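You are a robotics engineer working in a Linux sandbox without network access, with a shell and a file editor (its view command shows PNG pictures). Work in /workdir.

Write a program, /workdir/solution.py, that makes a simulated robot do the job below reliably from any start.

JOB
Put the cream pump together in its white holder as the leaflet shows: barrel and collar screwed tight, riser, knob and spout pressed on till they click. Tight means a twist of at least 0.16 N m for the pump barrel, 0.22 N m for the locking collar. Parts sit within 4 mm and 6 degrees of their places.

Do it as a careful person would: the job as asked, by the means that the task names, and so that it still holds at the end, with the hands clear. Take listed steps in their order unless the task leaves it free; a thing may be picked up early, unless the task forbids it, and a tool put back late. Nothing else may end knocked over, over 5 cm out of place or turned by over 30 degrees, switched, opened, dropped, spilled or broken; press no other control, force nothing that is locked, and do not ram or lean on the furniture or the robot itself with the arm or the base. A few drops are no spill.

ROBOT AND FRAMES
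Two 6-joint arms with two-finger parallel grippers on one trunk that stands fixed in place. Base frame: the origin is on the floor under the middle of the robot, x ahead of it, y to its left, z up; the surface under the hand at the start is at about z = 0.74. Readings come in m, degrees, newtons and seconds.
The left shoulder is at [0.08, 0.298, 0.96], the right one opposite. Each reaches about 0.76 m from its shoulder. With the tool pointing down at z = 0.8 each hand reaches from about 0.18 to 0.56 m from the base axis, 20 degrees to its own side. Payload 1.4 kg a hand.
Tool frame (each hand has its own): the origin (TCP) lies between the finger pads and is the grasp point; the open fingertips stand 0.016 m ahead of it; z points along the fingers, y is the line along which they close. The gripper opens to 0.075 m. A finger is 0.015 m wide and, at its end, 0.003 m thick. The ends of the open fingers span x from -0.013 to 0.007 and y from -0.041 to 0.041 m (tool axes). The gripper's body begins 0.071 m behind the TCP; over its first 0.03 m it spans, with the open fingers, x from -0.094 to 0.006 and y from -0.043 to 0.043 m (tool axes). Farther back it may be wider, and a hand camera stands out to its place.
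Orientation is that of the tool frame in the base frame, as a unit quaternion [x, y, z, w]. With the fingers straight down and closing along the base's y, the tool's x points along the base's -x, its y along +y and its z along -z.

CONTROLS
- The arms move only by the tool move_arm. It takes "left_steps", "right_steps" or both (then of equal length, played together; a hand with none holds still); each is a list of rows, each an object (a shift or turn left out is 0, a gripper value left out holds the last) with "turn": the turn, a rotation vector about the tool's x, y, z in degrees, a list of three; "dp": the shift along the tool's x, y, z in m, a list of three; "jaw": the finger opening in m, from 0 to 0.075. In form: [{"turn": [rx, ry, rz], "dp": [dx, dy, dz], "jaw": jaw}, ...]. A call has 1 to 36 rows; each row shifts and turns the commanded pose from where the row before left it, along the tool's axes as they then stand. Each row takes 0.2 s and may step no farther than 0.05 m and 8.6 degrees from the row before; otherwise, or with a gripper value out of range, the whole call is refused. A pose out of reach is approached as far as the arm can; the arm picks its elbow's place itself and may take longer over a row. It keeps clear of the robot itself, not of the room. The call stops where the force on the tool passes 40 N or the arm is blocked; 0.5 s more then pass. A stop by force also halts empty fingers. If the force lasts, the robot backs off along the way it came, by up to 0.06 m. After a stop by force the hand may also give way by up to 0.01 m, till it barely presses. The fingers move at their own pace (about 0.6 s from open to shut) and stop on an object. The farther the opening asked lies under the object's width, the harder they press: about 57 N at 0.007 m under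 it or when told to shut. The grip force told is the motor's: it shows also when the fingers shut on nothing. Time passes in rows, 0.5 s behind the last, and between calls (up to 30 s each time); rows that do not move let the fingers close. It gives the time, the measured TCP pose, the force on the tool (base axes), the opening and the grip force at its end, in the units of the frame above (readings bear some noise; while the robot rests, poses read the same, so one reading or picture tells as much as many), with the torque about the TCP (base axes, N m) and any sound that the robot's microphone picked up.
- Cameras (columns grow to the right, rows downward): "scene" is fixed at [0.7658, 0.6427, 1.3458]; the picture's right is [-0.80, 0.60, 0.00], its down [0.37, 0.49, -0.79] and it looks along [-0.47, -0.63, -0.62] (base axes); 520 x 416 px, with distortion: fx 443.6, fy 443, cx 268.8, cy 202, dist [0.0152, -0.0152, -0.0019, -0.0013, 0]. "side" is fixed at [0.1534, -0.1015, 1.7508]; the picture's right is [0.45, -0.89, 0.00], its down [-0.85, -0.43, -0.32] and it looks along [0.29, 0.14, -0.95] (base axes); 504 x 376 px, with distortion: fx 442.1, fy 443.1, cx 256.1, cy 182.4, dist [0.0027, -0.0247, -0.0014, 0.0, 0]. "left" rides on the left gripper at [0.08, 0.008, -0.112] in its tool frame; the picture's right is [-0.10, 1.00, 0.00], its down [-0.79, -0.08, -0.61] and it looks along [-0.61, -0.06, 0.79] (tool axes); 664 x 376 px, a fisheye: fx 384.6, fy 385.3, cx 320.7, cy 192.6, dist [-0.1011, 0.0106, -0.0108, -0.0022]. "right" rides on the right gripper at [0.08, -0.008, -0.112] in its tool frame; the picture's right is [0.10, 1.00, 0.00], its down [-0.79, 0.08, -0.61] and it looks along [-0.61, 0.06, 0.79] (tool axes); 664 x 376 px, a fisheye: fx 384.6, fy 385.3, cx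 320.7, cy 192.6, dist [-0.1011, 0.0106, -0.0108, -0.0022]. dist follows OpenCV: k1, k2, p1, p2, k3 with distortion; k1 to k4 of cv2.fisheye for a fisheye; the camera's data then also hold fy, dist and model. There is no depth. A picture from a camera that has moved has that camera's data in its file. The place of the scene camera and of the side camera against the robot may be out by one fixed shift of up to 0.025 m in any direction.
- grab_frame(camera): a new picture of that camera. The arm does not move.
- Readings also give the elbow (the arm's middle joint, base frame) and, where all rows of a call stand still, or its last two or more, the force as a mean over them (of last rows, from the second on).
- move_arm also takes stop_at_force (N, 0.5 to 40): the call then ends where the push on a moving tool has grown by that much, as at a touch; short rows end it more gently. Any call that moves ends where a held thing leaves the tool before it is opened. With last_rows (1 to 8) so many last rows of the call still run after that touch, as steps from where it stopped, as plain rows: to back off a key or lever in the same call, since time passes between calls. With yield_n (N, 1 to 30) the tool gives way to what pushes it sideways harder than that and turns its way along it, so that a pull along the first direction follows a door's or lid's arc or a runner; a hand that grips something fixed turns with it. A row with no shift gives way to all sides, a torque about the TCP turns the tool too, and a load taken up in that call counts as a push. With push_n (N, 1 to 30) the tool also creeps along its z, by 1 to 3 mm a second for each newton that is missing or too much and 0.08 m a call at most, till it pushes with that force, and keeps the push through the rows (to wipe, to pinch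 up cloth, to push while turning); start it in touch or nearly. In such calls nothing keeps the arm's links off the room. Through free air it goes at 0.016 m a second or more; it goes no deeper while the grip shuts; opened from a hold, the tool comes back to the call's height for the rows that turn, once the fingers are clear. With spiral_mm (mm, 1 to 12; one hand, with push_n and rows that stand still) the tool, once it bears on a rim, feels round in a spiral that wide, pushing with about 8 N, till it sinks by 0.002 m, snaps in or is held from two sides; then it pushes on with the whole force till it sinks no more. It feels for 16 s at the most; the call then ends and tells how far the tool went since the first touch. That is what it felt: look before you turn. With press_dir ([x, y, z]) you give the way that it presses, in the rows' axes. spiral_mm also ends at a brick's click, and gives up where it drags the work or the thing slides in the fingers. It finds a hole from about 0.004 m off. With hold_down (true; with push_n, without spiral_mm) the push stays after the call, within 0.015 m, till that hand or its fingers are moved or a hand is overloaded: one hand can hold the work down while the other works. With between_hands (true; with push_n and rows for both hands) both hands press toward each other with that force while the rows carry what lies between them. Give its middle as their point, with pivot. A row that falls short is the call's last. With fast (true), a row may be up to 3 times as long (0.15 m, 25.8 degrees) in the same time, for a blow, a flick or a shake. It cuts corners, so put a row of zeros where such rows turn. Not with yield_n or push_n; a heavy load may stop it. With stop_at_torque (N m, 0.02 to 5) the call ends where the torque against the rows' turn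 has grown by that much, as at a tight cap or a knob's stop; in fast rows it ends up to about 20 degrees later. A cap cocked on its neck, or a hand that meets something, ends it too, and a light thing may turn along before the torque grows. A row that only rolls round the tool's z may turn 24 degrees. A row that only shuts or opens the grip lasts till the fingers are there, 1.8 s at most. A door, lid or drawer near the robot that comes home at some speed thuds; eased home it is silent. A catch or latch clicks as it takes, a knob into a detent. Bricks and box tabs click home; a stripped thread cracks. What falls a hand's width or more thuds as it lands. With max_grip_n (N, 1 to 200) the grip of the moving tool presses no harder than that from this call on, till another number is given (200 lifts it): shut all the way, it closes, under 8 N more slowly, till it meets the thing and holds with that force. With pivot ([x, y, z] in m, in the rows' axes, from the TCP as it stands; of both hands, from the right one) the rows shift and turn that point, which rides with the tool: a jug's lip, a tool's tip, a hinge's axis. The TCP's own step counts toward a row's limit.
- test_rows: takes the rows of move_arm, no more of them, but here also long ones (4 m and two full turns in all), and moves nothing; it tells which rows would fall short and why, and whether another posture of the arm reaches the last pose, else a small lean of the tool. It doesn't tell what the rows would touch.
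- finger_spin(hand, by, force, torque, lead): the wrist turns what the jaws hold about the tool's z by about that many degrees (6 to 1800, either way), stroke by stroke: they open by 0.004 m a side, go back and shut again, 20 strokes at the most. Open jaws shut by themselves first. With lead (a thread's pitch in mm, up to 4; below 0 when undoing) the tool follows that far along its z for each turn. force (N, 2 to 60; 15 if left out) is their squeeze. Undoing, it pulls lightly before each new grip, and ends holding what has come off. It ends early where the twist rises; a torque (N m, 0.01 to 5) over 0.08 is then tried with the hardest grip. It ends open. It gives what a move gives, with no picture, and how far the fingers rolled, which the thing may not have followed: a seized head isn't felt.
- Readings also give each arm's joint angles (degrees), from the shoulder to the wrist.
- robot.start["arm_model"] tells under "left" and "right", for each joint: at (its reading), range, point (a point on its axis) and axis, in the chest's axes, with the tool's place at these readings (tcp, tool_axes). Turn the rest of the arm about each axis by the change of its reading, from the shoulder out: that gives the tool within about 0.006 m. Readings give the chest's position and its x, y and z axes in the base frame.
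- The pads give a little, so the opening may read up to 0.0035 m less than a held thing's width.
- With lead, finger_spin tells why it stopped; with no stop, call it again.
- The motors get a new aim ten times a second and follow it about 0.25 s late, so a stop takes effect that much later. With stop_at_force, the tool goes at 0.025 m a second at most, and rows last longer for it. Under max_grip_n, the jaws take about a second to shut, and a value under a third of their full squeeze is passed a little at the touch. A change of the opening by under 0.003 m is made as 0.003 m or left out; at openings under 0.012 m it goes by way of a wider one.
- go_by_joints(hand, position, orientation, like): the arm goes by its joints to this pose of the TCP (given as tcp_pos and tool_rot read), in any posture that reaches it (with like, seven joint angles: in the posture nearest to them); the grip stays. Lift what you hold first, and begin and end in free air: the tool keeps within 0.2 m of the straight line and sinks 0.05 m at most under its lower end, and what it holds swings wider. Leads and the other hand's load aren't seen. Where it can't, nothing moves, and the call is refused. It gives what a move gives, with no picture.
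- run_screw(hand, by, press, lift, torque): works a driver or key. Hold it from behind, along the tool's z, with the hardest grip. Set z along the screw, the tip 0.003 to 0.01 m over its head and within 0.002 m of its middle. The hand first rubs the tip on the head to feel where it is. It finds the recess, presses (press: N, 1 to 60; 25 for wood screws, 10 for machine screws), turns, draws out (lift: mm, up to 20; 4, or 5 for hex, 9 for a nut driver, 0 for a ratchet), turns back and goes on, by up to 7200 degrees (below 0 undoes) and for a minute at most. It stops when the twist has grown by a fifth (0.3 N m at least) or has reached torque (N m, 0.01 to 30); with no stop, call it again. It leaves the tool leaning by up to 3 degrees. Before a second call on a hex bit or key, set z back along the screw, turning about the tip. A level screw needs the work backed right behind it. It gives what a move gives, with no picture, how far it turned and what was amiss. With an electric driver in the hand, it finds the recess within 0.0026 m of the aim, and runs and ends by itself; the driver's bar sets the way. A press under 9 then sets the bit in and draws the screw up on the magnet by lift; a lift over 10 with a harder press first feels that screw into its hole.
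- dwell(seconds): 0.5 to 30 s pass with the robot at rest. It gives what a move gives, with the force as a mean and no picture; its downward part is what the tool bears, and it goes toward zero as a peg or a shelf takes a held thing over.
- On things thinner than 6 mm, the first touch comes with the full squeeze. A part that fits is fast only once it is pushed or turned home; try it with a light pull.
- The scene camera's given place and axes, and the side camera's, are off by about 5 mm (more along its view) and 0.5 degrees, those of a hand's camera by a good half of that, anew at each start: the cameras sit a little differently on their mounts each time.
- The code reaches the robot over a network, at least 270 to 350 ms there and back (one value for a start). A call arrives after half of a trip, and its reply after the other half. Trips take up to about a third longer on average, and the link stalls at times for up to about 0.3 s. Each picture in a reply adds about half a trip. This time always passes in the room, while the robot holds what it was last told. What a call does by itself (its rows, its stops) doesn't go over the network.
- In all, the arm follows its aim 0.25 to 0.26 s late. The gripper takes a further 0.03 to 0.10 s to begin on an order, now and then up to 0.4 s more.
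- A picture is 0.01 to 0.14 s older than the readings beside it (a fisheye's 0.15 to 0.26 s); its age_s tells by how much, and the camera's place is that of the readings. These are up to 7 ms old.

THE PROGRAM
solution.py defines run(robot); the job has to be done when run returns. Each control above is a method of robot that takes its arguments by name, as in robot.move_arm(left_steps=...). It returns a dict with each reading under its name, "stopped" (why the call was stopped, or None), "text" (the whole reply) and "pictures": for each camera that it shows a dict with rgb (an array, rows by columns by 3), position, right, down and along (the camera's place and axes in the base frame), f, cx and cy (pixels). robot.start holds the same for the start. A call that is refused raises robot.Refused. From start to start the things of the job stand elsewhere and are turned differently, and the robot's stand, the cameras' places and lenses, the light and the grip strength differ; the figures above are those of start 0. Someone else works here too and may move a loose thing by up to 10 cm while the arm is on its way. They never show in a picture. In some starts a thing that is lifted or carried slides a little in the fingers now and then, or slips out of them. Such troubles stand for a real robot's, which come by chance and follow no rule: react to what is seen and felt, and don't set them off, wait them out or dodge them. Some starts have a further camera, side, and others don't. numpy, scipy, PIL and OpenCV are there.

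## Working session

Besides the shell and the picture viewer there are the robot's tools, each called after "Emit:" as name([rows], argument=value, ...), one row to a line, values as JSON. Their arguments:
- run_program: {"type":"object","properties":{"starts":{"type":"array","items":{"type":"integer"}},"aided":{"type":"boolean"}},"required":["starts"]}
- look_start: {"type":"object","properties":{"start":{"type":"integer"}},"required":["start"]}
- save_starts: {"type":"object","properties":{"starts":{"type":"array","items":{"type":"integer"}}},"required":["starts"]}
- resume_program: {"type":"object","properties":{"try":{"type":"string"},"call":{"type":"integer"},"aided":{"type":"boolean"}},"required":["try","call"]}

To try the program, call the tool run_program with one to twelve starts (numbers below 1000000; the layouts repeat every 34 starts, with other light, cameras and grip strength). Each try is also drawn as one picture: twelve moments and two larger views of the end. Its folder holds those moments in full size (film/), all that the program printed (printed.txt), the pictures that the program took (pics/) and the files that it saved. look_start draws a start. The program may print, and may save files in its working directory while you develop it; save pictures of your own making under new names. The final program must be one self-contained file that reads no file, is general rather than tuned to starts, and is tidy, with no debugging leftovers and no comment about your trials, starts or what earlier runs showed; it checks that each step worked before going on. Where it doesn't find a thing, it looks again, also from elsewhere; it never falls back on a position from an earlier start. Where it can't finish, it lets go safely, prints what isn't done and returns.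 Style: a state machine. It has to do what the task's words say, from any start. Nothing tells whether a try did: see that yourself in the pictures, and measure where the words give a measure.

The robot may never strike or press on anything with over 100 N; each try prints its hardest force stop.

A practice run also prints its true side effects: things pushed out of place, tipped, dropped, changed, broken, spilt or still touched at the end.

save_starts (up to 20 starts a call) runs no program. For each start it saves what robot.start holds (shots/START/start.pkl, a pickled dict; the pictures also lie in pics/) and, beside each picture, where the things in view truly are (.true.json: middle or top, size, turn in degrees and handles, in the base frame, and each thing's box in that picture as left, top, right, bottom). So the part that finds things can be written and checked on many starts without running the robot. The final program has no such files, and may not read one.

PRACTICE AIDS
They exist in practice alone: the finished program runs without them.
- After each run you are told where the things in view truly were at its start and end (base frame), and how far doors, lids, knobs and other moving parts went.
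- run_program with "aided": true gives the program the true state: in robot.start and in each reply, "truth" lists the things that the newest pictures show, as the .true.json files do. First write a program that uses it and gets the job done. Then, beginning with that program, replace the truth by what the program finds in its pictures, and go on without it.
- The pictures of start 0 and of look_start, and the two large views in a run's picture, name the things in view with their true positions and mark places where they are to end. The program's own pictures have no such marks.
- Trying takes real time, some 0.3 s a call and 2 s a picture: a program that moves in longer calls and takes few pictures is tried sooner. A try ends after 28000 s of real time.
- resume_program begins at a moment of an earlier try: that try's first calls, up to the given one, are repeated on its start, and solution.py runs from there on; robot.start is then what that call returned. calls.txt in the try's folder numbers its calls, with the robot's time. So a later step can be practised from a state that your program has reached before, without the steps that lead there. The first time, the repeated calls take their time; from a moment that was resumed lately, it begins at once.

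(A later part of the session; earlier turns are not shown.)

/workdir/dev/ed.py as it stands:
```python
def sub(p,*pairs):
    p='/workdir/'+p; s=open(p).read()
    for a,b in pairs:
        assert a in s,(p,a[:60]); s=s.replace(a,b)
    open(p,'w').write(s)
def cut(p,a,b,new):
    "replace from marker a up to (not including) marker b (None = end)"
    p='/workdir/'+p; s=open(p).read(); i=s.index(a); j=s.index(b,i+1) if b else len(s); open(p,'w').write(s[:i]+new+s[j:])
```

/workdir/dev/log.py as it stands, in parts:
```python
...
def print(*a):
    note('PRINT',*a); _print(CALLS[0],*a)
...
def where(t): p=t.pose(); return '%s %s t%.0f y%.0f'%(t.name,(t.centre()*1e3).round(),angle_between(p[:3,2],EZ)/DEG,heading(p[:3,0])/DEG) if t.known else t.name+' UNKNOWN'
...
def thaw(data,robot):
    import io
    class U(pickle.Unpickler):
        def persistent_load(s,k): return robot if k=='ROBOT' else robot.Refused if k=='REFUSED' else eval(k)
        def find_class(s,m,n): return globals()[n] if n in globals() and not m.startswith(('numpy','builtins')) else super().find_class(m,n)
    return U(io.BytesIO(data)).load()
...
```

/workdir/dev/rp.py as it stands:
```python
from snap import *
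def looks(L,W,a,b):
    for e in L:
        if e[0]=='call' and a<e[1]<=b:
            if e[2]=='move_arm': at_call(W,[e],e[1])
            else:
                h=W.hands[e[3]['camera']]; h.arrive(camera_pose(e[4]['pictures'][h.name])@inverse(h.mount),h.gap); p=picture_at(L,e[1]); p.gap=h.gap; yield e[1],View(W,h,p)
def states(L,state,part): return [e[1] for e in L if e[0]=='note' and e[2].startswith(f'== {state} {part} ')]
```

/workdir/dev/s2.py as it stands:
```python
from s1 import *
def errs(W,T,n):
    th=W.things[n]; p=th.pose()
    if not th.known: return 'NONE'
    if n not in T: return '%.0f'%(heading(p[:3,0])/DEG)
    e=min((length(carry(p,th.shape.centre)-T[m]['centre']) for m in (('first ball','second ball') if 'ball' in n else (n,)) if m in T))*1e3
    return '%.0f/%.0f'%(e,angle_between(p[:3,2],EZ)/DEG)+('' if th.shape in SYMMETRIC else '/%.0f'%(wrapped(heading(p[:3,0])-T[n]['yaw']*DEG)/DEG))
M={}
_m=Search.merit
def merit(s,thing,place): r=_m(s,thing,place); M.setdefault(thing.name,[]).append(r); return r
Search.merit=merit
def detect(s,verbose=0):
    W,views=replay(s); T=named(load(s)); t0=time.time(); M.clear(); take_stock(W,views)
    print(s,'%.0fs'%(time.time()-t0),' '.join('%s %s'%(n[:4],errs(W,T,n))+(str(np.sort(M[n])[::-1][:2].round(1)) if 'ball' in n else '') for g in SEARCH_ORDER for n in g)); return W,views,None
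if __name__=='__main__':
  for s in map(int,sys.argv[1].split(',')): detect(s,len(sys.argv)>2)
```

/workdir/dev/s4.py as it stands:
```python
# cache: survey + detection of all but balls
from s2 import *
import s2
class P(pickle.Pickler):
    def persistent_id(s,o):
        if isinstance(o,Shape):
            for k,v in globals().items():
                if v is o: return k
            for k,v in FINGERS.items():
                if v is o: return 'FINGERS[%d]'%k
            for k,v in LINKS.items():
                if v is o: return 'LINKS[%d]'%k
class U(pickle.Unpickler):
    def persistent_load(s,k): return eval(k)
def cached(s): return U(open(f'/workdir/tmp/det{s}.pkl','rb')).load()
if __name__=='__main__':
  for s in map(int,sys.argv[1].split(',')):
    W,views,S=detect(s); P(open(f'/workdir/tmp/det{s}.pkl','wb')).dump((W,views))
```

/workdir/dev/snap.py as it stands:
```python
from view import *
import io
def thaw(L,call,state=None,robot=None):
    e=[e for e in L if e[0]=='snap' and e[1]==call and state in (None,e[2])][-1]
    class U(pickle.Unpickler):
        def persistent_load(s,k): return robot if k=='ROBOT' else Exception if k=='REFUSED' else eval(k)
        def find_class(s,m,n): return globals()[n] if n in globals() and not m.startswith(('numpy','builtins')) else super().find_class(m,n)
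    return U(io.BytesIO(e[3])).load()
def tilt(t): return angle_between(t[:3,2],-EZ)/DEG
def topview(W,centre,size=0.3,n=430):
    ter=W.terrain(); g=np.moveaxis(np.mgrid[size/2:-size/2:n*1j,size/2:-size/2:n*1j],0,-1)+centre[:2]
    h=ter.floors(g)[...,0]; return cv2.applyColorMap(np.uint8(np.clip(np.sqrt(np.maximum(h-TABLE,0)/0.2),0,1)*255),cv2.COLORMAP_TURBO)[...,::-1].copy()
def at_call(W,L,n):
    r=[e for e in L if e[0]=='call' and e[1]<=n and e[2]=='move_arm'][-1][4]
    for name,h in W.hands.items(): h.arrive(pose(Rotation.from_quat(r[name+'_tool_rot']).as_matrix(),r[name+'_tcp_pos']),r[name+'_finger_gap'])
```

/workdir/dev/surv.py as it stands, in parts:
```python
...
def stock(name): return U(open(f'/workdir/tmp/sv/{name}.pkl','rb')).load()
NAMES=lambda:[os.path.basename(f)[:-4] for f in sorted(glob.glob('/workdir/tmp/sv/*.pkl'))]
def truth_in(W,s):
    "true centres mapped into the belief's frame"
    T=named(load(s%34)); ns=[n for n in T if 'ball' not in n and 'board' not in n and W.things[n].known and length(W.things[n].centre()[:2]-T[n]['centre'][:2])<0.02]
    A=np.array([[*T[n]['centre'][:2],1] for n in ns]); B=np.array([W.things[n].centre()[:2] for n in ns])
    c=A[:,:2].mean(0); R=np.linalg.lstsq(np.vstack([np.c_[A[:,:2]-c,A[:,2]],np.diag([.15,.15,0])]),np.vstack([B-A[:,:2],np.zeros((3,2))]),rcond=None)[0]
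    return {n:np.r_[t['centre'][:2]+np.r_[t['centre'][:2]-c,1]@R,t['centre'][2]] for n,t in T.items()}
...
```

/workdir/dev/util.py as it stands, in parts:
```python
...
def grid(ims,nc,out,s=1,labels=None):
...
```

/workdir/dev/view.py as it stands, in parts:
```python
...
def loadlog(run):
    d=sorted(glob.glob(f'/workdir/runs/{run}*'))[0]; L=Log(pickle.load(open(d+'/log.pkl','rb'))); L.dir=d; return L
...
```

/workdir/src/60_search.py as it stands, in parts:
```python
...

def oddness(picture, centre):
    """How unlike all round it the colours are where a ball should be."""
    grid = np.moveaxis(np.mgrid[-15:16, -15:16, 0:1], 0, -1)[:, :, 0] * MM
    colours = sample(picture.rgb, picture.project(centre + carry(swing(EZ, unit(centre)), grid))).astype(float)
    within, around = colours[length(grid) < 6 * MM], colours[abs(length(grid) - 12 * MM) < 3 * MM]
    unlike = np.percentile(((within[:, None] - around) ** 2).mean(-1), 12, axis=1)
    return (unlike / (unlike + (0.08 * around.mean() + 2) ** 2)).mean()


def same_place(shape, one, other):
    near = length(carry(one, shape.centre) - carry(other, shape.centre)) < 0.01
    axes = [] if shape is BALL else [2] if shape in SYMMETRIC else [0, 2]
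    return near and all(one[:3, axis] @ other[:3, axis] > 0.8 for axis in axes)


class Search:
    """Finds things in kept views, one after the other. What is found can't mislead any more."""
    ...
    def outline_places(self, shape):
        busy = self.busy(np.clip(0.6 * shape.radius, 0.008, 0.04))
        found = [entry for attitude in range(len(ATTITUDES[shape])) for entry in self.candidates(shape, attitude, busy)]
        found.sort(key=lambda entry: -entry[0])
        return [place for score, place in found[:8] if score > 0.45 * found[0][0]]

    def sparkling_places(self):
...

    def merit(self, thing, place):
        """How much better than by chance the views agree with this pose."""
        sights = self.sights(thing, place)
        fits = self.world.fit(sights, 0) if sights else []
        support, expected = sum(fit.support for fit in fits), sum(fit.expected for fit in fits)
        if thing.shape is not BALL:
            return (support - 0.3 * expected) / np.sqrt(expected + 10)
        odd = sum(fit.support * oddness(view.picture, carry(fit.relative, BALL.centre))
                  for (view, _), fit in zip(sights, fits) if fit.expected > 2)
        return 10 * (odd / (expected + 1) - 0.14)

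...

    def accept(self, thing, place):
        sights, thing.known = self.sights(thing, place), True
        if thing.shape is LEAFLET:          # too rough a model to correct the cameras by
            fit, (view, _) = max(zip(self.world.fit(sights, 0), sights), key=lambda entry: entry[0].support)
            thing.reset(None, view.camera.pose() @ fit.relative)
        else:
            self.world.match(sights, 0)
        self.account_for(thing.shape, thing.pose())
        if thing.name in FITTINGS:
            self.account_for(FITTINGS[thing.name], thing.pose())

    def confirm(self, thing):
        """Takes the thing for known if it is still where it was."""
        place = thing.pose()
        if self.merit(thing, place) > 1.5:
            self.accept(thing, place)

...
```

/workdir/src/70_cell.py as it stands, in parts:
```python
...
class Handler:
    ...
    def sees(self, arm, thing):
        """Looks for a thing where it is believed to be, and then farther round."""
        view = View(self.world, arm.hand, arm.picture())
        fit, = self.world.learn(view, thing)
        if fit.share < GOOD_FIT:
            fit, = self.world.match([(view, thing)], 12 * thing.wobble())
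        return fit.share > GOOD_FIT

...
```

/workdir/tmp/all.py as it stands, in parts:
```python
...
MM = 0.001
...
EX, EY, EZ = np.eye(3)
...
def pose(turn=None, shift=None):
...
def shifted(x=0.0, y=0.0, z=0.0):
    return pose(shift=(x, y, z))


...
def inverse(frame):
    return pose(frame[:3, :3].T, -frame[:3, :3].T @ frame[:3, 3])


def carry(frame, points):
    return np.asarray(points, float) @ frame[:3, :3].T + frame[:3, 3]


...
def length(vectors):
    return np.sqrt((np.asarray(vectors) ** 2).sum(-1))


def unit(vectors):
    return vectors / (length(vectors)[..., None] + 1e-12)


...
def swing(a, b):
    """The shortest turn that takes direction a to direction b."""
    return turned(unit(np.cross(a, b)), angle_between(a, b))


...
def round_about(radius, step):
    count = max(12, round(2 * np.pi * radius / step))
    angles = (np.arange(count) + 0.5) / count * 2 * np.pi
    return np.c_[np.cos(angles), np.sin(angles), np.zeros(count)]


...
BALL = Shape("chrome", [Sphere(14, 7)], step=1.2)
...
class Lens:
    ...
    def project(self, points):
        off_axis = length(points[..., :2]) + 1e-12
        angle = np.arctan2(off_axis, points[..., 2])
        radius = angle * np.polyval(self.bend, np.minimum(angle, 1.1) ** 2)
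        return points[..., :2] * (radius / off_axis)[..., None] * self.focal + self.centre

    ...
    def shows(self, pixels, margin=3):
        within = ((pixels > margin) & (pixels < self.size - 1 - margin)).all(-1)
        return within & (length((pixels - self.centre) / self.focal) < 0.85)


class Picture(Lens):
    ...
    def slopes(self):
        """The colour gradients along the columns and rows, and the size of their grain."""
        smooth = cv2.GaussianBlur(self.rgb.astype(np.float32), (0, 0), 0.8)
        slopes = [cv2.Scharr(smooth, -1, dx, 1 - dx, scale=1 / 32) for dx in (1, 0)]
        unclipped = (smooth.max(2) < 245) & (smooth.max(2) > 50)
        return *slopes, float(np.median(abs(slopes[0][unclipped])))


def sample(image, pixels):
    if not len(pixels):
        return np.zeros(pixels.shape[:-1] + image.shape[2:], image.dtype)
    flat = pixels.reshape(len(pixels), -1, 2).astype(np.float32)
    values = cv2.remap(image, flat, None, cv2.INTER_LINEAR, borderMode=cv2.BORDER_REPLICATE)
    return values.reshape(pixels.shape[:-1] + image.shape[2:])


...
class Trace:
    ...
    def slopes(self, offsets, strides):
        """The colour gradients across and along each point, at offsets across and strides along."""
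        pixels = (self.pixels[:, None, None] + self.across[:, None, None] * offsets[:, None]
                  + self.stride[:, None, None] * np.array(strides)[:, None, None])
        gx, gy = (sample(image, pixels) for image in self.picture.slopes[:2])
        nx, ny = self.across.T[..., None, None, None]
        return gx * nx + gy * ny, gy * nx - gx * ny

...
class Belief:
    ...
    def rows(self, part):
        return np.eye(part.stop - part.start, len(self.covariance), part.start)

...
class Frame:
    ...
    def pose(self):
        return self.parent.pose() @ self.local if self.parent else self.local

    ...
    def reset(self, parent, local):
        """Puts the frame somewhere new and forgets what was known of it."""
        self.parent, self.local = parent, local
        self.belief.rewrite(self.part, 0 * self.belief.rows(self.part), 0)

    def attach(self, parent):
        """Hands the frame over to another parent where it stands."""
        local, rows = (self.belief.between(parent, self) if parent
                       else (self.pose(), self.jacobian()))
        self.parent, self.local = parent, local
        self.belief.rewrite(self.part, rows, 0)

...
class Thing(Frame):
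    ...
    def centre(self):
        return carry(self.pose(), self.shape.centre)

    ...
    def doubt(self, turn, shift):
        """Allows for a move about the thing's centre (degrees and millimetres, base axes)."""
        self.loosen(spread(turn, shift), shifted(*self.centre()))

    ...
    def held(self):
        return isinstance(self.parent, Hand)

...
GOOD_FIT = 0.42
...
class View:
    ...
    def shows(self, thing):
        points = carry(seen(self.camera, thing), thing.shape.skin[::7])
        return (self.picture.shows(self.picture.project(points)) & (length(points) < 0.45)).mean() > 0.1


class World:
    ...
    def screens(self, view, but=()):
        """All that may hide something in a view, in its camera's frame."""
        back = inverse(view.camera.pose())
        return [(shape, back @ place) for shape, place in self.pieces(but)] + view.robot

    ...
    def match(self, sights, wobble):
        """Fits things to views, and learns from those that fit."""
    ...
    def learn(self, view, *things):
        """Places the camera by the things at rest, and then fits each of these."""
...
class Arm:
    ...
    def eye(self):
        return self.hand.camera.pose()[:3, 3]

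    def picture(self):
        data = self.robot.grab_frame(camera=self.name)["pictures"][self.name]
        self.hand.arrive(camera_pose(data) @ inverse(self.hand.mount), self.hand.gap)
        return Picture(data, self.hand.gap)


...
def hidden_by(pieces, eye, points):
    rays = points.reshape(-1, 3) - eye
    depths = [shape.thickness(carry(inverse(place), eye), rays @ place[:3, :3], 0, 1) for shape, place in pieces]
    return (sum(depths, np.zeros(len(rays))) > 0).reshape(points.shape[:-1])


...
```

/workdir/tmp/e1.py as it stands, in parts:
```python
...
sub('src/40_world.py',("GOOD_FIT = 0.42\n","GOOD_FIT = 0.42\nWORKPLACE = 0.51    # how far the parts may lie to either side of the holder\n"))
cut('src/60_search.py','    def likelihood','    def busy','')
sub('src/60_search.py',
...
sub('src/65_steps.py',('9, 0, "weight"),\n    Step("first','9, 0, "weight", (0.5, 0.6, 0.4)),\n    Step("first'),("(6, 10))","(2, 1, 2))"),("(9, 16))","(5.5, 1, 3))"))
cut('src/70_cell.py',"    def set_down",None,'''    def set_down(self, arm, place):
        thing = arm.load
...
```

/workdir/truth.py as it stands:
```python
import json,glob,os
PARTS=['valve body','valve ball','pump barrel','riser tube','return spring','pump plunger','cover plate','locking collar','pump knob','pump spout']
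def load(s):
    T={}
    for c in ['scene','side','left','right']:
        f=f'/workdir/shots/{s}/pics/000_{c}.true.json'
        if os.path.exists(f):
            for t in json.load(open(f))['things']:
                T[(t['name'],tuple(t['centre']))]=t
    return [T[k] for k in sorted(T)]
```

```bash
cd /workdir/dev && cat > b4.py <<'E'
"patches (0.75 mm cells, +-21 mm) per candidate and view"
from surv import *
D=pickle.load(open('/workdir/tmp/ballc.pkl','rb')); out=[]
G=np.moveaxis(np.mgrid[-24:25,-24:25,0:1],0,-1)[:,:,0]*MM
for name,C,T in D:
    W,views=stock(name)
    for spot,score,k in C[:20]:
        d=[length(spot[:2]-t[:2]) for t in T]; rows=[]
        for v in views:
            back=inverse(v.camera.pose()); c=carry(back,spot+8.5*MM*EZ)
            if v.picture.shows(v.picture.project(c),10) and length(c)<0.5 and not hidden_by(W.screens(v),np.zeros(3),c[None]*(1-0.008/length(c)))[0]:
                R=swing(EZ,unit(c))[:3,:3]
                rows.append((sample(v.picture.rgb,v.picture.project(c+G@R.T)),(R.T@back[:3,:3])[:2],length(c),v.picture.slopes[2]))
        out.append(dict(name=name,k=k,score=score,true=min(d)<0.009,miss=T[int(np.argmin(d))]-spot,spot=spot,rows=rows))
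pickle.dump(out,open('/workdir/tmp/ballp.pkl','wb'))
E
python b4.py; cat > b5.py <<'E'
from lib import *
D=pickle.load(open('/workdir/tmp/ballp.pkl','rb'))
def circle(r,n): a=np.arange(n)*2*np.pi/n; return r*np.c_[np.cos(a),np.sin(a)]
INNER=np.vstack([circle(1.2,4),circle(3,10),circle(4.6,16)]); OUTER=np.vstack([circle(9,20),circle(12,20)])
SH=np.mgrid[-6:6.1:1.5,-6:6.1:1.5].reshape(2,-1).T
def feats(row,shifts):
    patch,R,dist,grain=row; at=(shifts@R[:,:2].T+24)[:,None]
    a=sample(patch,(at+INNER)[...,::-1]).astype(np.float32); b=sample(patch,(at+OUTER)[...,::-1]).astype(np.float32)
    un=((a[:,:,None]-b[:,None])**2).mean(-1); s2=(0.08*b.mean((1,2))+2)[:,None]**2
    u=np.partition(un,3,2)[...,3]; odd=(u/(u+s2)).mean(1)
    g=a.mean(-1); tex=g.std(1)**2; t=tex/(tex+4*s2[:,0])
    blue=(a[...,2]>1.4*a[...,0]+10).mean(1)
    r=((b[:,:20]-b[:,20:])**2).mean(-1); calm=(r/(r+s2)).mean(1)
    # radial: inner point against the outer ones beyond it
    o=b[:,:20][:,(np.arange(16)*20//16)]; e=((a[:,14:]-o)**2).mean(-1); rad=(e/(e+s2)).mean(1)
    # residual after the best straight-edge: differences along best direction
    dd=[]
    for th in np.arange(8)*np.pi/8:
        d=np.array([np.cos(th),np.sin(th)])*1.5
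        p=INNER[:14]; x=sample(patch,(at+p+d)[...,::-1]).astype(np.float32)-sample(patch,(at+p-d)[...,::-1]); x=(x**2).mean(-1); dd.append((x/(x+s2)).mean(1))
    cross=np.min(dd,0)
    return np.c_[odd,t,blue,calm,rad,cross]
if __name__=='__main__':
    for c in D: c['F']=np.array([feats(r,SH) for r in c['rows']]).reshape(-1,len(SH),6)
    pickle.dump([{k:v for k,v in c.items() if k!='rows'} for c in D],open('/workdir/tmp/ballf.pkl','wb'))
E
python b5.py; cat > b6.py <<'E'
from lib import *
from scipy.optimize import minimize
D=[c for c in pickle.load(open('/workdir/tmp/ballf.pkl','rb')) if len(c['F'])]
SH=np.mgrid[-6:6.1:1.5,-6:6.1:1.5].reshape(2,-1).T; y=np.array([c['true'] for c in D])
def score(w,c): s=(c['F']@w[:-1]+w[-1]).sum(0)/(len(c['F'])+1); return s.max(),SH[s.argmax()]
def run(use):
    w=np.r_[np.array([1,0.5,-1,-0.5,0.5,0.5])*use,-1]
    for it in range(4):
        X=[]
        for c in D:
            s=(c['F']@w[:-1]).sum(0); k=s.argmax() if not c['true'] else np.argmax(s-10*(length(SH-c['miss'][:2]*1e3)>3)); X.append(np.r_[c['F'][:,k].sum(0)*use,len(c['F'])]/(len(c['F'])+1))
        X=np.array(X); w=minimize(lambda w:(np.logaddexp(0,-(2*y-1)*(X@w))*np.where(y,3,1)).sum()+0.005*w@w,w).x
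    S=np.array([score(w,c)[0] for c in D]); E=np.array([length(score(w,c)[1]-c['miss'][:2]*1e3) for c in D if c['true']])
    print(use,w.round(1),'\n  pos',np.sort(S[y])[:8].round(1),'neg',np.sort(S[~y])[::-1][:8].round(1),'err',np.percentile(E,[50,90,100]).round(1))
    print('  ',[(D[i]['name'][-2:],len(D[i]['F'])) for i in np.argsort(np.where(y,S,99))[:5]],[(D[i]['name'][-2:],len(D[i]['F']),(D[i]['spot']*1e3).round().tolist()) for i in np.argsort(np.where(y,99,-S))[:5]])
for use in ([1,1,1,1,1,1],[1,0,1,0,0,0],[1,0,1,0,0,1],[1,0,1,1,0,1],[0,0,1,1,1,1],[0,0,1,1,0,1],[1,1,1,1,0,0]): run(np.array(use))
E
python b6.py
```

```text
[1 1 1 1 1 1] [ 18.4  -6.4 -19.5 -12.2  14.2  30.3 -27.2] 
  pos [-0.2 -0.2  1.3  1.3  1.8  2.   2.5  2.7] neg [ 0.4  0.2 -0.1 -0.5 -0.6 -0.7 -0.9 -1.1] err [1.5 3.  4.3]
   [('t3', 4), ('37', 4), ('t3', 3), ('37', 4), ('t6', 5)] [('14', 2, [482.0, -164.0, 740.0]), ('10', 5, [238.0, -296.0, 740.0]), ('t4', 4, [426.0, 268.0, 740.0]), ('34', 3, [342.0, 344.0, 740.0]), ('44', 6, [238.0, -296.0, 740.0])]
[1 0 1 0 0 0] [ 24.5   0.  -10.4  -0.    0.    0.  -12.9] 
  pos [-2.6 -1.8 -1.7 -1.6 -0.9 -0.7 -0.5 -0.3] neg [3.5 2.8 2.6 2.2 1.9 1.9 1.7 1.7] err [1.4 3.2 6.2]
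   [('t3', 4), ('37', 4), ('31', 4), ('37', 4), ('46', 4)] [('34', 3, [342.0, 344.0, 740.0]), ('47', 4, [486.0, -424.0, 740.0]), ('47', 4, [482.0, -424.0, 740.0]), ('40', 3, [398.0, 272.0, 740.0]), ('10', 5, [238.0, -296.0, 740.0])]
[1 0 1 0 0 1] [ 25.    0.  -25.   -0.    0.   29.1 -27.4] 
  pos [-0.8  0.2  0.3  0.6  1.   1.7  1.9  2.3] neg [1.7 1.6 1.5 1.2 1.2 1.  0.8 0.3] err [1.8 3.8 4.3]
   [('t3', 4), ('31', 4), ('37', 4), ('t4', 5), ('37', 4)] [('10', 5, [238.0, -296.0, 740.0]), ('37', 2, [506.0, 168.0, 740.0]), ('37', 2, [506.0, 172.0, 740.0]), ('t4', 4, [426.0, 268.0, 740.0]), ('34', 3, [342.0, 344.0, 740.0])]
[1 0 1 1 0 1] [ 25.8   0.  -24.8  -5.8   0.   29.5 -26.5] 
  pos [-1.  -0.  -0.   0.4  1.   1.3  2.1  2.4] neg [ 1.4  1.4  1.3  1.1  0.3  0.1  0.  -0.4] err [1.7 3.8 4.3]
   [('t3', 4), ('37', 4), ('31', 4), ('37', 4), ('t4', 5)] [('10', 5, [238.0, -296.0, 740.0]), ('t4', 4, [426.0, 268.0, 740.0]), ('34', 3, [342.0, 344.0, 740.0]), ('40', 3, [398.0, 272.0, 740.0]), ('44', 6, [238.0, -296.0, 740.0])]
[0 0 1 1 1 1] [  0.    0.   -9.2 -24.6  26.8  32.  -28.8] 
  pos [-0.3 -0.3  0.2  0.9  1.   1.1  1.2  1.3] neg [2.7 1.9 1.9 1.8 0.6 0.4 0.3 0.2] err [1.3 3.3 4.2]
   [('37', 4), ('t3', 4), ('t3', 3), ('21', 5), ('t6', 5)] [('t3', 5, [538.0, -20.0, 740.0]), ('14', 2, [482.0, -164.0, 740.0]), ('35', 5, [534.0, -68.0, 740.0]), ('35', 5, [534.0, -64.0, 740.0]), ('47', 5, [586.0, -108.0, 740.0])]
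[0 0 1 1 0 1] [  0.    0.   -8.9  -0.9   0.   58.2 -33.1] 
  pos [-1.2 -1.1 -0.6 -0.3 -0.2  0.2  0.4  0.8] neg [2.2 2.1 1.8 1.4 1.2 1.1 1.1 0.7] err [3.2 5.3 6.8]
   [('47', 3), ('47', 6), ('21', 5), ('18', 6), ('t6', 5)] [('14', 3, [422.0, -156.0, 746.0]), ('14', 2, [482.0, -164.0, 740.0]), ('37', 2, [506.0, 168.0, 740.0]), ('43', 2, [418.0, -96.0, 747.0]), ('44', 6, [238.0, -296.0, 740.0])]
[1 1 1 1 0 0] [ 26.4   6.1 -15.8  -4.7   0.    0.  -16. ] 
  pos [-3.3 -2.4 -2.1 -2.  -0.6 -0.3 -0.3 -0.2] neg [3.8 3.5 2.5 1.9 1.8 1.7 0.9 0.7] err [1.4 2.5 4.5]
   [('t3', 4), ('37', 4), ('37', 4), ('31', 4), ('46', 4)] [('34', 3, [342.0, 344.0, 740.0]), ('40', 3, [398.0, 272.0, 740.0]), ('t4', 4, [426.0, 268.0, 740.0]), ('47', 4, [486.0, -424.0, 740.0]), ('10', 5, [238.0, -296.0, 740.0])]
```

```bash
cd /workdir/dev && cat > b7.py <<'E'
from lib import *
P=[c for c in pickle.load(open('/workdir/tmp/ballp.pkl','rb')) if len(c['rows'])]
D=[c for c in pickle.load(open('/workdir/tmp/ballf.pkl','rb')) if len(c['F'])]
w=np.array([ 18.4,-6.4,-19.5,-12.2,14.2,30.3,-27.2]); y=np.array([c['true'] for c in D])
S=np.array([((c['F']@w[:-1]+w[-1]).sum(0)/(len(c['F'])+1)).max() for c in D]); ims=[];lab=[]
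for i in [*np.argsort(np.where(y,99,-S))[:10],*np.argsort(np.where(y,S,99))[:4]]:
    R=P[i]['rows']
    for k in range(5):
        ims.append(cv2.resize(R[k][0],(130,130),interpolation=cv2.INTER_CUBIC) if k<len(R) else np.zeros((130,130,3),np.uint8)); lab.append('%s %.1f'%(D[i]['name'][-2:],S[i]) if k==0 else '')
grid(ims,10,'/workdir/tmp/a.png',1,lab)
E
python b7.py
```

```text
(no output)
```

View /workdir/tmp/a.png

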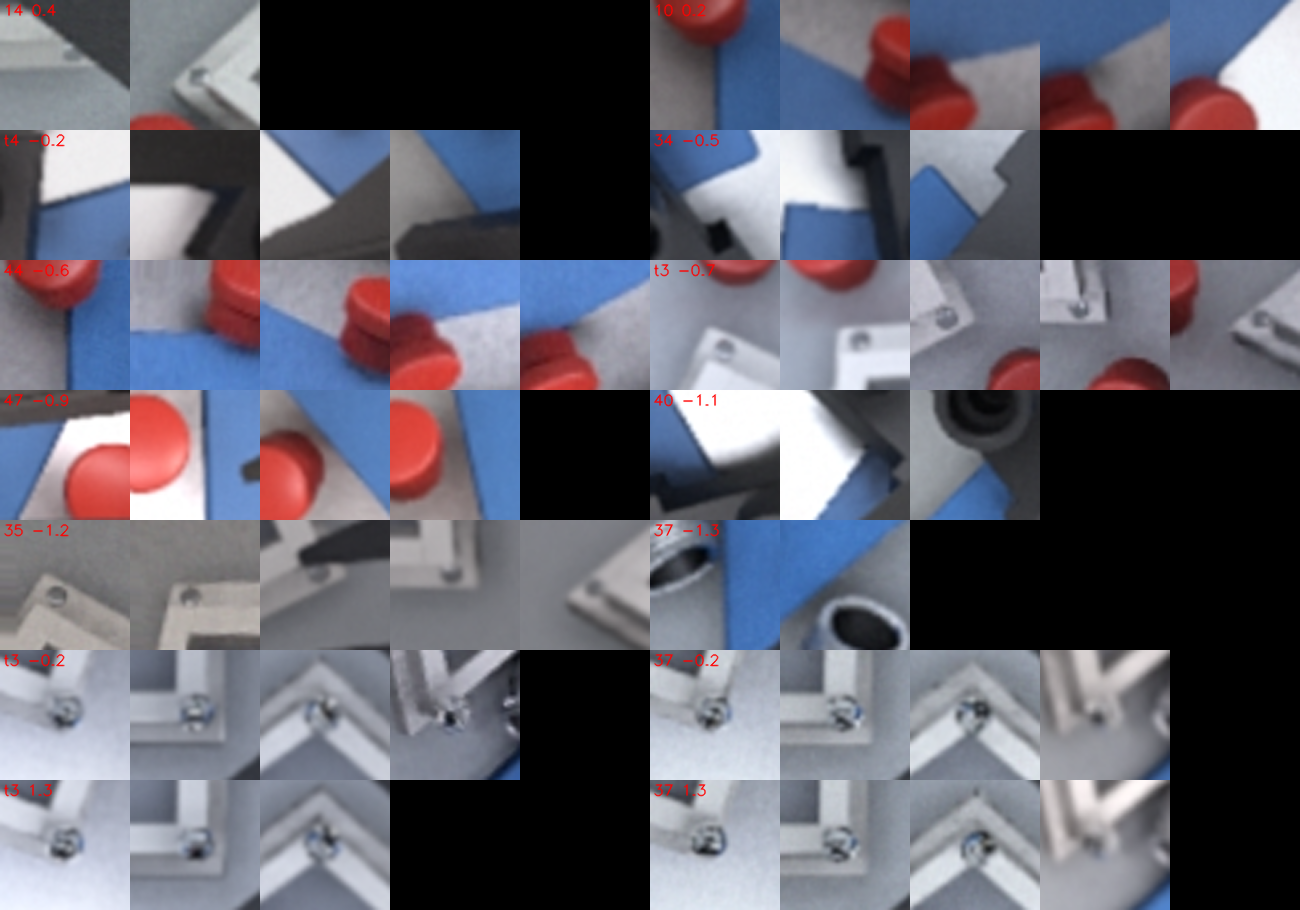

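```bash
cd /workdir/dev && python - <<'E'
from ed import *
cut('dev/b5.py','    # residual after','if __name__','''    g=patch.astype(np.float32).mean(-1); out=[]
    for k in (5,7):
        se=cv2.getStructuringElement(cv2.MORPH_ELLIPSE,(k,k)); m=cv2.morphologyEx(g,cv2.MORPH_CLOSE,se)-cv2.morphologyEx(g,cv2.MORPH_OPEN,se)
        x=sample(m,(at+INNER)[...,::-1])**2; z=sample(m,(at+OUTER)[...,::-1])**2
        out+=[(x/(x+2*s2)).mean(1),(z/(z+2*s2)).mean(1)]
    return np.c_[odd,t,blue,calm,rad,*out]
''')
sub('dev/b5.py',('len(SH),6','len(SH),9'))
sub('dev/b6.py',('[1,0.5,-1,-0.5,0.5,0.5]','[1,0.5,-1,-0.5,0.5,0.5,-.5,.5,-.5]'))
cut('dev/b6.py','for use in',None,'''for use in ([1,1,1,1,1,1,1,1,1],[1,0,1,0,0,1,1,0,0],[1,0,1,0,0,0,0,1,1],[0,0,1,0,0,0,0,1,1],[0,0,1,1,1,0,0,1,1],[0,0,1,1,1,0,0,1,0],[0,0,0,1,1,0,0,1,0],[1,0,1,0,0,0,0,1,0]): run(np.array(use))
''')
E
python b5.py; python b6.py
```

```text
[1 1 1 1 1 1 1 1 1] [ 20.6  -0.5  -9.8  -7.5   4.5  19.4  -8.6   7.3  -6.5 -21.1] 
  pos [0.6 1.4 1.7 2.1 2.7 3.5 3.8 3.8] neg [-0.6 -0.9 -0.9 -1.2 -1.4 -1.8 -2.  -2. ] err [1.3 2.4 4.2]
   [('37', 4), ('t3', 4), ('t3', 3), ('37', 4), ('t4', 5)] [('11', 3, [430.0, -176.0, 740.0]), ('14', 2, [482.0, -176.0, 740.0]), ('40', 2, [190.0, -156.0, 740.0]), ('43', 3, [398.0, 288.0, 748.0]), ('14', 2, [482.0, -164.0, 740.0])]
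[1 0 1 0 0 1 1 0 0] [ 20.    0.   -9.3  -0.    0.   26.5 -18.4   0.   -0.  -18.9] 
  pos [1.  1.6 1.7 2.2 2.4 2.9 3.5 3.7] neg [-0.2 -0.5 -0.8 -0.8 -1.  -1.4 -1.6 -1.7] err [1.3 2.3 4.2]
   [('37', 4), ('t3', 3), ('t3', 4), ('t4', 5), ('37', 4)] [('11', 3, [430.0, -176.0, 740.0]), ('37', 2, [506.0, 172.0, 740.0]), ('14', 2, [482.0, -176.0, 740.0]), ('40', 2, [190.0, -156.0, 740.0]), ('37', 2, [506.0, 168.0, 740.0])]
[1 0 1 0 0 0 0 1 1] [ 22.4   0.  -10.6  -0.    0.    0.   -0.   22.7 -15.4 -21.7] 
  pos [-0.2  0.8  1.1  1.6  1.9  3.6  3.7  3.9] neg [ 0.6 -0.5 -0.7 -0.8 -0.8 -1.1 -1.3 -1.6] err [1.3 2.4 4.2]
   [('37', 4), ('37', 4), ('t3', 4), ('t3', 3), ('t4', 5)] [('40', 2, [190.0, -156.0, 740.0]), ('37', 2, [506.0, 168.0, 740.0]), ('t3', 2, [506.0, 172.0, 740.0]), ('37', 2, [506.0, 172.0, 740.0]), ('14', 2, [482.0, -176.0, 740.0])]
[0 0 1 0 0 0 0 1 1] [  0.    0.    1.2  -0.    0.    0.   -0.   26.7 -34.5 -12. ] 
  pos [-1.  -0.9 -0.7 -0.5  0.3  0.5  0.8  0.9] neg [4.1 3.5 2.8 2.8 2.  1.5 1.5 1.3] err [1.2 2.3 4.2]
   [('46', 4), ('46', 4), ('t3', 3), ('37', 4), ('47', 3)] [('43', 5, [446.0, 296.0, 748.0]), ('43', 3, [398.0, 288.0, 748.0]), ('38', 3, [394.0, 288.0, 748.0]), ('38', 3, [390.0, 288.0, 748.0]), ('47', 5, [586.0, -108.0, 740.0])]
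[0 0 1 1 1 0 0 1 1] [  0.    0.   -2.6  -7.4  22.1   0.   -0.   19.6 -29.8 -22.3] 
  pos [-0.1  0.   0.1  0.3  0.8  0.9  1.3  1.7] neg [3.  2.8 2.4 2.3 1.6 0.8 0.6 0.4] err [1.2 2.4 4.2]
   [('t3', 3), ('37', 4), ('46', 4), ('46', 4), ('t3', 4)] [('47', 5, [586.0, -108.0, 740.0]), ('t3', 5, [538.0, -20.0, 740.0]), ('35', 5, [534.0, -68.0, 740.0]), ('47', 3, [586.0, -120.0, 740.0]), ('43', 3, [398.0, 288.0, 748.0])]
[0 0 1 1 1 0 0 1 0] [  0.    0.   -0.1 -30.2  25.5   0.   -0.   19.   -0.  -22.2] 
  pos [-0.   0.2  0.6  0.7  0.8  1.1  1.1  1.1] neg [3.9 3.2 3.1 2.7 2.2 0.9 0.6 0.6] err [1.2 2.6 4.2]
   [('37', 4), ('46', 4), ('t3', 3), ('t3', 4), ('t0', 4)] [('t3', 5, [538.0, -20.0, 740.0]), ('47', 5, [586.0, -108.0, 740.0]), ('35', 5, [534.0, -68.0, 740.0]), ('47', 3, [586.0, -120.0, 740.0]), ('43', 3, [398.0, 288.0, 748.0])]
[0 0 0 1 1 0 0 1 0] [  0.    0.   -0.  -30.2  25.5   0.   -0.   19.   -0.  -22.1] 
  pos [-0.1  0.2  0.6  0.7  0.8  1.1  1.1  1.2] neg [3.9 3.1 3.1 2.7 2.2 0.9 0.6 0.6] err [1.2 2.6 4.2]
   [('37', 4), ('46', 4), ('t3', 3), ('t3', 4), ('t0', 4)] [('t3', 5, [538.0, -20.0, 740.0]), ('47', 5, [586.0, -108.0, 740.0]), ('35', 5, [534.0, -68.0, 740.0]), ('47', 3, [586.0, -120.0, 740.0]), ('43', 3, [398.0, 288.0, 748.0])]
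[1 0 1 0 0 0 0 1 0] [ 25.1   0.  -10.5  -0.    0.    0.   -0.   22.2  -0.  -25. ] 
  pos [0.  0.9 1.  1.  2.3 2.3 2.7 2.7] neg [ 0.9  0.5  0.3  0.3  0.2 -0.5 -0.6 -0.6] err [1.3 2.5 4.2]
   [('37', 4), ('t4', 5), ('t3', 4), ('37', 4), ('46', 4)] [('37', 2, [506.0, 168.0, 740.0]), ('37', 2, [506.0, 172.0, 740.0]), ('14', 2, [482.0, -176.0, 740.0]), ('t3', 2, [506.0, 172.0, 740.0]), ('40', 2, [190.0, -156.0, 740.0])]
```

```bash
cd /workdir/dev && grep -n "def round_about" -A8 ../src/10_shapes.py && python - <<'E'
from ed import *
cut('src/60_search.py','def oddness(','def same_place','''def circles(*rings):
    """Points round the origin, for each radius so many."""
    return np.vstack([radius * np.c_[np.cos(angles), np.sin(angles)] for radius, count in rings
                      for angles in [np.arange(count) * 2 * np.pi / count]])


def patch_of(picture, centre, reach):
    """The picture round a point of the camera's frame, in cells of a millimetre, and their axes."""
    axes, ticks = swing(EZ, unit(centre))[:3, :2], np.arange(-reach, reach + 1) * MM
    return sample(picture.rgb, picture.project(centre + np.dstack(np.meshgrid(ticks, ticks)) @ axes.T)), axes


def ball_likeness(picture, centres):
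    """Above 0 at those of these nearby points that look like a ball: mottled by what it mirrors,
    unlike all round it, and not blue."""
    patch, axes = patch_of(picture, centres.mean(0), 32)
    grey, brush = np.float32(patch).mean(-1), cv2.getStructuringElement(cv2.MORPH_ELLIPSE, (5, 5))
    mottle = cv2.morphologyEx(grey, cv2.MORPH_CLOSE, brush) - cv2.morphologyEx(grey, cv2.MORPH_OPEN, brush)
    middles = ((centres - centres.mean(0)) @ axes / MM + 32)[:, None]
    zones = middles + circles((1.2, 4), (3, 10), (4.6, 16)), middles + circles((9, 20), (12, 20))
    within, around = (np.float32(sample(patch, zone)) for zone in zones)
    faint = (0.08 * around.mean((1, 2))[:, None] + 2) ** 2
    unlike = np.partition(((within[:, :, None] - around[:, None]) ** 2).mean(-1), 3)[..., 3]
    inner, outer = (1 - 2 * faint / (sample(mottle, zone) ** 2 + 2 * faint) for zone in zones)
    blue = within[..., 2] > 1.4 * within[..., 0] + 10
    return (20 * unlike / (unlike + faint) + 26 * inner - 9 * blue).mean(1) - 18 * outer.mean(1) - 18


def spot_ball(world, views, ball, place, reach):
    """The merit and the pose of the likeliest ball within so many millimetres of a pose."""
    ticks = np.arange(-reach, reach + 1, 1.5) * MM
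    spots = carry(place, BALL.centre) + np.array(list(itertools.product(ticks, ticks, [1.5 * MM])))
    scores = []
    for view in views:
        centres = carry(inverse(view.camera.pose()), spots)
        middle = centres.mean(0)
        if (view.picture.shows(view.picture.project(middle), 10) and length(middle) < 0.5
                and not hidden_by(world.screens(view, [ball]), np.zeros(3), middle - 8 * MM * unit(middle))):
            scores.append(ball_likeness(view.picture, centres))
    merits = np.sum(scores, 0) / (len(scores) + 1) if scores else np.full(len(spots), -np.inf)
    return merits.max(), shifted(*spots[merits.argmax()] - BALL.centre - 1.5 * MM * EZ)


''')
cut('src/60_search.py','    def merit(self','    def accept(','''    def test(self, thing, place):
        """How much better than by chance the views agree with about this pose, and the pose."""
        if thing.shape is BALL:
            return spot_ball(self.world, self.views, thing, place, 6)
        sights = self.sights(thing, place)
        fits = self.world.fit(sights, 0) if sights else []
        support, expected = sum(fit.support for fit in fits), sum(fit.expected for fit in fits)
        return (support - 0.3 * expected) / np.sqrt(expected + 10), place

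    def best_place(self, thing, hints):
        """The likeliest pose of a thing, after its merit. Poses that proved wrong twice are left out."""
        places = self.sparkling_places() if thing.shape is BALL else self.outline_places(thing.shape)
        drift = np.mean([chart.view.camera.pose()[:2, 3] - chart.eye[:2] for chart in self.charts], 0)
        tests = [self.test(thing, place) for place in [*hints, *(shifted(*drift) @ place for place in places)]]
        return max((test for test in tests if sum(same_place(thing.shape, test[1], old) for old in thing.missed_at) < 2),
                   key=lambda test: test[0], default=(0, None))

''')
sub('src/60_search.py',('''        else:
            self.world.match(sights, 0)''','''        elif thing.shape is not BALL:
            self.world.match(sights, 0)'''),('''        place = thing.pose()
        if self.merit(thing, place) > 1.5:''','''        merit, place = self.test(thing, thing.pose())
        if merit > 1.5:'''))
sub('src/70_cell.py',('''        fit, = self.world.learn(view, thing)
        if fit.share < GOOD_FIT:
            fit, =''','''        if thing.shape is BALL and not thing.held():
            self.world.learn(view)
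            merit, place = spot_ball(self.world, [view], thing, thing.pose(), 12)
            if merit > 0:
                thing.reset(view.camera, inverse(view.camera.pose()) @ place)
                thing.attach(None)
                thing.doubt(0.1, (1.2, 1.2, 0.7))
            return merit > 0
        fit, = self.world.learn(view, thing)
        if fit.share < GOOD_FIT:
            fit, ='''))
E
cat > b8.py <<'E'
from surv import *
from rp import states
if sys.argv[1]=='s':
  for name in NAMES()[int(sys.argv[2])::2]:
    W,views=stock(name); T=truth_in(W,int(name.split('start')[1])); S=Search(W,views); out=[]
    for b in ('first ball','second ball'):
        th=W.things[b]; m,p=S.best_place(th,()); S.accept(th,p); out.append('%.1f/%.0fmm'%(m,1e3*min(length(th.centre()-T[k]) for k in ('first ball','second ball'))))
    th=Thing(W.belief,'x',BALL); print(name[2:],*out,'next %.1f'%S.best_place(th,())[0],flush=True)
else:
  from rp import *
  for run in sys.argv[2:]:
    L=loadlog(run); out=[]
    for part in ('first ball','second ball'):
        for n in states(L,'plan',part)[:1]:
            job=thaw(L,n,'plan'); W=job.world; th=W.things[part]
            for k,(c,v) in zip(range(3),looks(L,W,n,n+20)):
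                W.learn(v); m,p=spot_ball(W,[v],th,th.pose(),12); m2,_=spot_ball(W,[v],th,shifted(0.03,0.0)@th.pose(),12)
                out.append('%.1f(%.0f) %s'%(m,m2,((p[:2,3]-th.pose()[:2,3])*1e3).round().astype(int)))
    print(run[-2:],' | '.join(out))
E
(python b8.py s 0 > ../tmp/o0 & python b8.py s 1 > ../tmp/o1; wait); paste ../tmp/o0 ../tmp/o1; python b8.py c 033_start{34,35,36,37,38,40,41,44,46}
```

```text
10:def round_about(radius, step):
11-    count = max(12, round(2 * np.pi * radius / step))
12-    angles = (np.arange(count) + 0.5) / count * 2 * np.pi
13-    return np.c_[np.cos(angles), np.sin(angles), np.zeros(count)]
14-
15-
16-class Hull:
17-    """The convex solid between two quadrilaterals with matching corners."""
18-Traceback (most recent call last):
  File "/workdir/dev/b8.py", line 1, in <module>
    from surv import *
  File "/workdir/dev/surv.py", line 3, in <module>
    from s4 import P,U
  File "/workdir/dev/s4.py", line 2, in <module>
    from s2 import *
  File "/workdir/dev/s2.py", line 9, in <module>
    _m=Search.merit
       ^^^^^^^^^^^^
AttributeError: type object 'Search' has no attribute 'merit'
Traceback (most recent call last):
  File "/workdir/dev/b8.py", line 1, in <module>
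    from surv import *
  File "/workdir/dev/surv.py", line 3, in <module>
    from s4 import P,U
  File "/workdir/dev/s4.py", line 2, in <module>
    from s2 import *
  File "/workdir/dev/s2.py", line 9, in <module>
    _m=Search.merit
       ^^^^^^^^^^^^
AttributeError: type object 'Search' has no attribute 'merit'
Traceback (most recent call last):
  File "/workdir/dev/b8.py", line 1, in <module>
    from surv import *
  File "/workdir/dev/surv.py", line 3, in <module>
    from s4 import P,U
  File "/workdir/dev/s4.py", line 2, in <module>
    from s2 import *
  File "/workdir/dev/s2.py", line 9, in <module>
    _m=Search.merit
       ^^^^^^^^^^^^
AttributeError: type object 'Search' has no attribute 'merit'
```

```bash
cd /workdir/dev && sed -i 's/Search.merit/Search.test/g' s2.py && sed -n 8,16p s2.py && python - <<'E'
from ed import *
cut('src/60_search.py','def circles(','def ball_likeness','''WITHIN, AROUND = (np.vstack([radius * round_about(radius, step)[:, :2] for radius in radii])
                  for radii, step in (((2, 3.5, 4.6), 1.8), ((9, 12), 3.3)))      # a ball, in millimetres


def patch_of(picture, centre, reach):
    """The picture round a point of the camera's frame, in cells of a millimetre, and their axes."""
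    axes, ticks = swing(EZ, unit(centre))[:3, :2], np.arange(-reach, reach + 1) * MM
    return sample(picture.rgb, picture.project(centre + np.dstack(np.meshgrid(ticks, ticks)) @ axes.T)), axes


''')
sub('src/60_search.py',('middles + circles((1.2, 4), (3, 10), (4.6, 16)), middles + circles((9, 20), (12, 20))','middles + WITHIN, middles + AROUND'))
s=open('s4.py').read(); print(s[:900])
E
```

```text
M={}
_m=Search.test
def merit(s,thing,place): r=_m(s,thing,place); M.setdefault(thing.name,[]).append(r); return r
Search.test=merit
def detect(s,verbose=0):
    W,views=replay(s); T=named(load(s)); t0=time.time(); M.clear(); take_stock(W,views)
    print(s,'%.0fs'%(time.time()-t0),' '.join('%s %s'%(n[:4],errs(W,T,n))+(str(np.sort(M[n])[::-1][:2].round(1)) if 'ball' in n else '') for g in SEARCH_ORDER for n in g)); return W,views,None
if __name__=='__main__':
  for s in map(int,sys.argv[1].split(',')): detect(s,len(sys.argv)>2)
# cache: survey + detection of all but balls
from s2 import *
import s2
class P(pickle.Pickler):
    def persistent_id(s,o):
        if isinstance(o,Shape):
            for k,v in globals().items():
                if v is o: return k
            for k,v in FINGERS.items():
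                if v is o: return 'FINGERS[%d]'%k
            for k,v in LINKS.items():
                if v is o: return 'LINKS[%d]'%k
class U(pickle.Unpickler):
    def persistent_load(s,k): return eval(k)
def cached(s): return U(open(f'/workdir/tmp/det{s}.pkl','rb')).load()
if __name__=='__main__':
  for s in map(int,sys.argv[1].split(',')):
    W,views,S=detect(s); P(open(f'/workdir/tmp/det{s}.pkl','wb')).dump((W,views))
```

```bash
cd /workdir/dev && (python b8.py s 0 > ../tmp/o0 & python b8.py s 1 > ../tmp/o1; wait); paste ../tmp/o0 ../tmp/o1; python b8.py c 033_start{34,35,36,37,38,40,41,44,46}
```

```text
0_start1 10.1/1mm 8.1/2mm next -4.1	0_start10 10.4/1mm 9.6/2mm next -3.7
0_start11 12.1/2mm 9.4/1mm next -0.2	0_start14 10.4/1mm 7.9/1mm next -0.6
0_start18 7.3/0mm 6.5/1mm next -5.5	0_start21 5.4/2mm 5.4/2mm next -3.4
0_start24 9.2/2mm 8.0/1mm next -5.2	0_start3 5.2/1mm 2.9/1mm next -1.1
0_start31 9.3/3mm 6.4/1mm next -1.7	0_start5 9.6/1mm 9.3/1mm next -0.5
0_start7 14.6/1mm 12.4/1mm next -4.2	0_start8 13.4/1mm 8.0/2mm next -3.9
1_start0 7.5/2mm 6.6/2mm next -5.3	1_start1 10.0/1mm 9.3/1mm next -4.4
1_start2 8.6/2mm 6.1/2mm next -2.3	1_start3 5.8/0mm 2.5/1mm next -0.3
1_start4 7.4/2mm 3.3/4mm next -4.3	1_start6 7.3/1mm 6.0/3mm next -1.2
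2_start34 7.6/2mm 7.4/2mm next -5.7	2_start35 11.8/1mm 11.3/1mm next -2.9
2_start36 8.0/1mm 6.9/1mm next -5.7	2_start37 8.3/0mm 0.8/1mm next 0.5
2_start38 7.8/2mm 6.1/4mm next 2.5	2_start40 11.4/1mm 7.7/3mm next 0.5
2_start41 11.1/1mm 7.0/1mm next -4.0	2_start43 10.1/1mm 6.5/3mm next 0.2
2_start44 13.6/2mm 13.3/0mm next -3.5	2_start46 4.9/1mm 4.4/2mm next -4.3
2_start47 5.8/2mm 5.0/2mm next -0.5	2_start48 8.3/1mm 8.2/1mm next -0.6
3_start34 7.1/2mm 5.1/1mm next -5.8	3_start35 12.5/1mm 11.6/1mm next -2.9
3_start36 7.8/0mm 7.5/1mm next -5.4	3_start37 8.2/1mm 2.5/2mm next 3.3
3_start38 7.8/1mm 5.7/4mm next -0.5	3_start40 10.6/1mm 5.6/4mm next -0.7
3_start41 10.3/0mm 8.6/0mm next -4.3	3_start44 14.2/1mm 12.9/2mm next -3.3
3_start46 5.0/0mm 4.4/2mm next -4.6	3_start47 5.1/3mm 4.8/2mm next -2.4
34 6.4(-5) [ 0 -2] | 7.0(-3) [0 0] | 8.5(-5) [1 0] | 11.5(-3) [-2  1] | 10.9(-3) [0 1] | 10.4(-4) [0 1]
35 9.8(-1) [-3  2] | 9.0(-2) [-1  3] | 8.0(-2) [-3  2] | 11.9(-12) [3 3] | 11.4(-7) [0 0] | 11.4(-5) [2 3]
36 10.2(-3) [3 0] | 10.6(-4) [3 0] | 10.6(-4) [3 0] | 10.7(-6) [-3 -1] | 11.7(-2) [0 0] | 10.8(-5) [-3 -1]
37 10.9(-13) [ 0 -1] | 11.0(-13) [3 0] | 10.3(-7) [ 0 -1] | 9.8(-5) [0 0] | 10.1(-3) [1 0] | 10.5(-5) [0 0]
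38 6.9(-8) [0 0] | 8.3(-6) [ 2 -1] | 8.6(-6) [ 0 -3] | 5.5(-7) [-1  5] | 9.0(3) [-3 -1] | -inf(-0) [-12 -12]
40 8.2(-3) [-3 -1] | 8.8(-4) [-4 -3] | 8.5(-6) [ 0 -1] | 4.3(-7) [-1 -2] | 7.9(-6) [-1 -2] | 9.3(-4) [-1 -3]
41 11.6(-11) [2 1] | 11.1(-inf) [2 1] | 10.8(-inf) [2 1] | 8.9(-13) [-1  0] | 10.9(-12) [0 3] | 8.7(-inf) [2 0]
44 10.5(-inf) [0 2] | 11.4(-1) [0 0] | 10.2(-2) [0 2] | 11.4(-5) [0 0] | 10.5(-6) [0 0] | 9.6(-6) [0 0]
46 6.8(-9) [3 0] | 6.2(-6) [1 1] | 7.6(-7) [3 0] | 7.7(-4) [-5  0] | 8.1(-6) [ 0 -1] | 8.4(-5) [-5  0]
```

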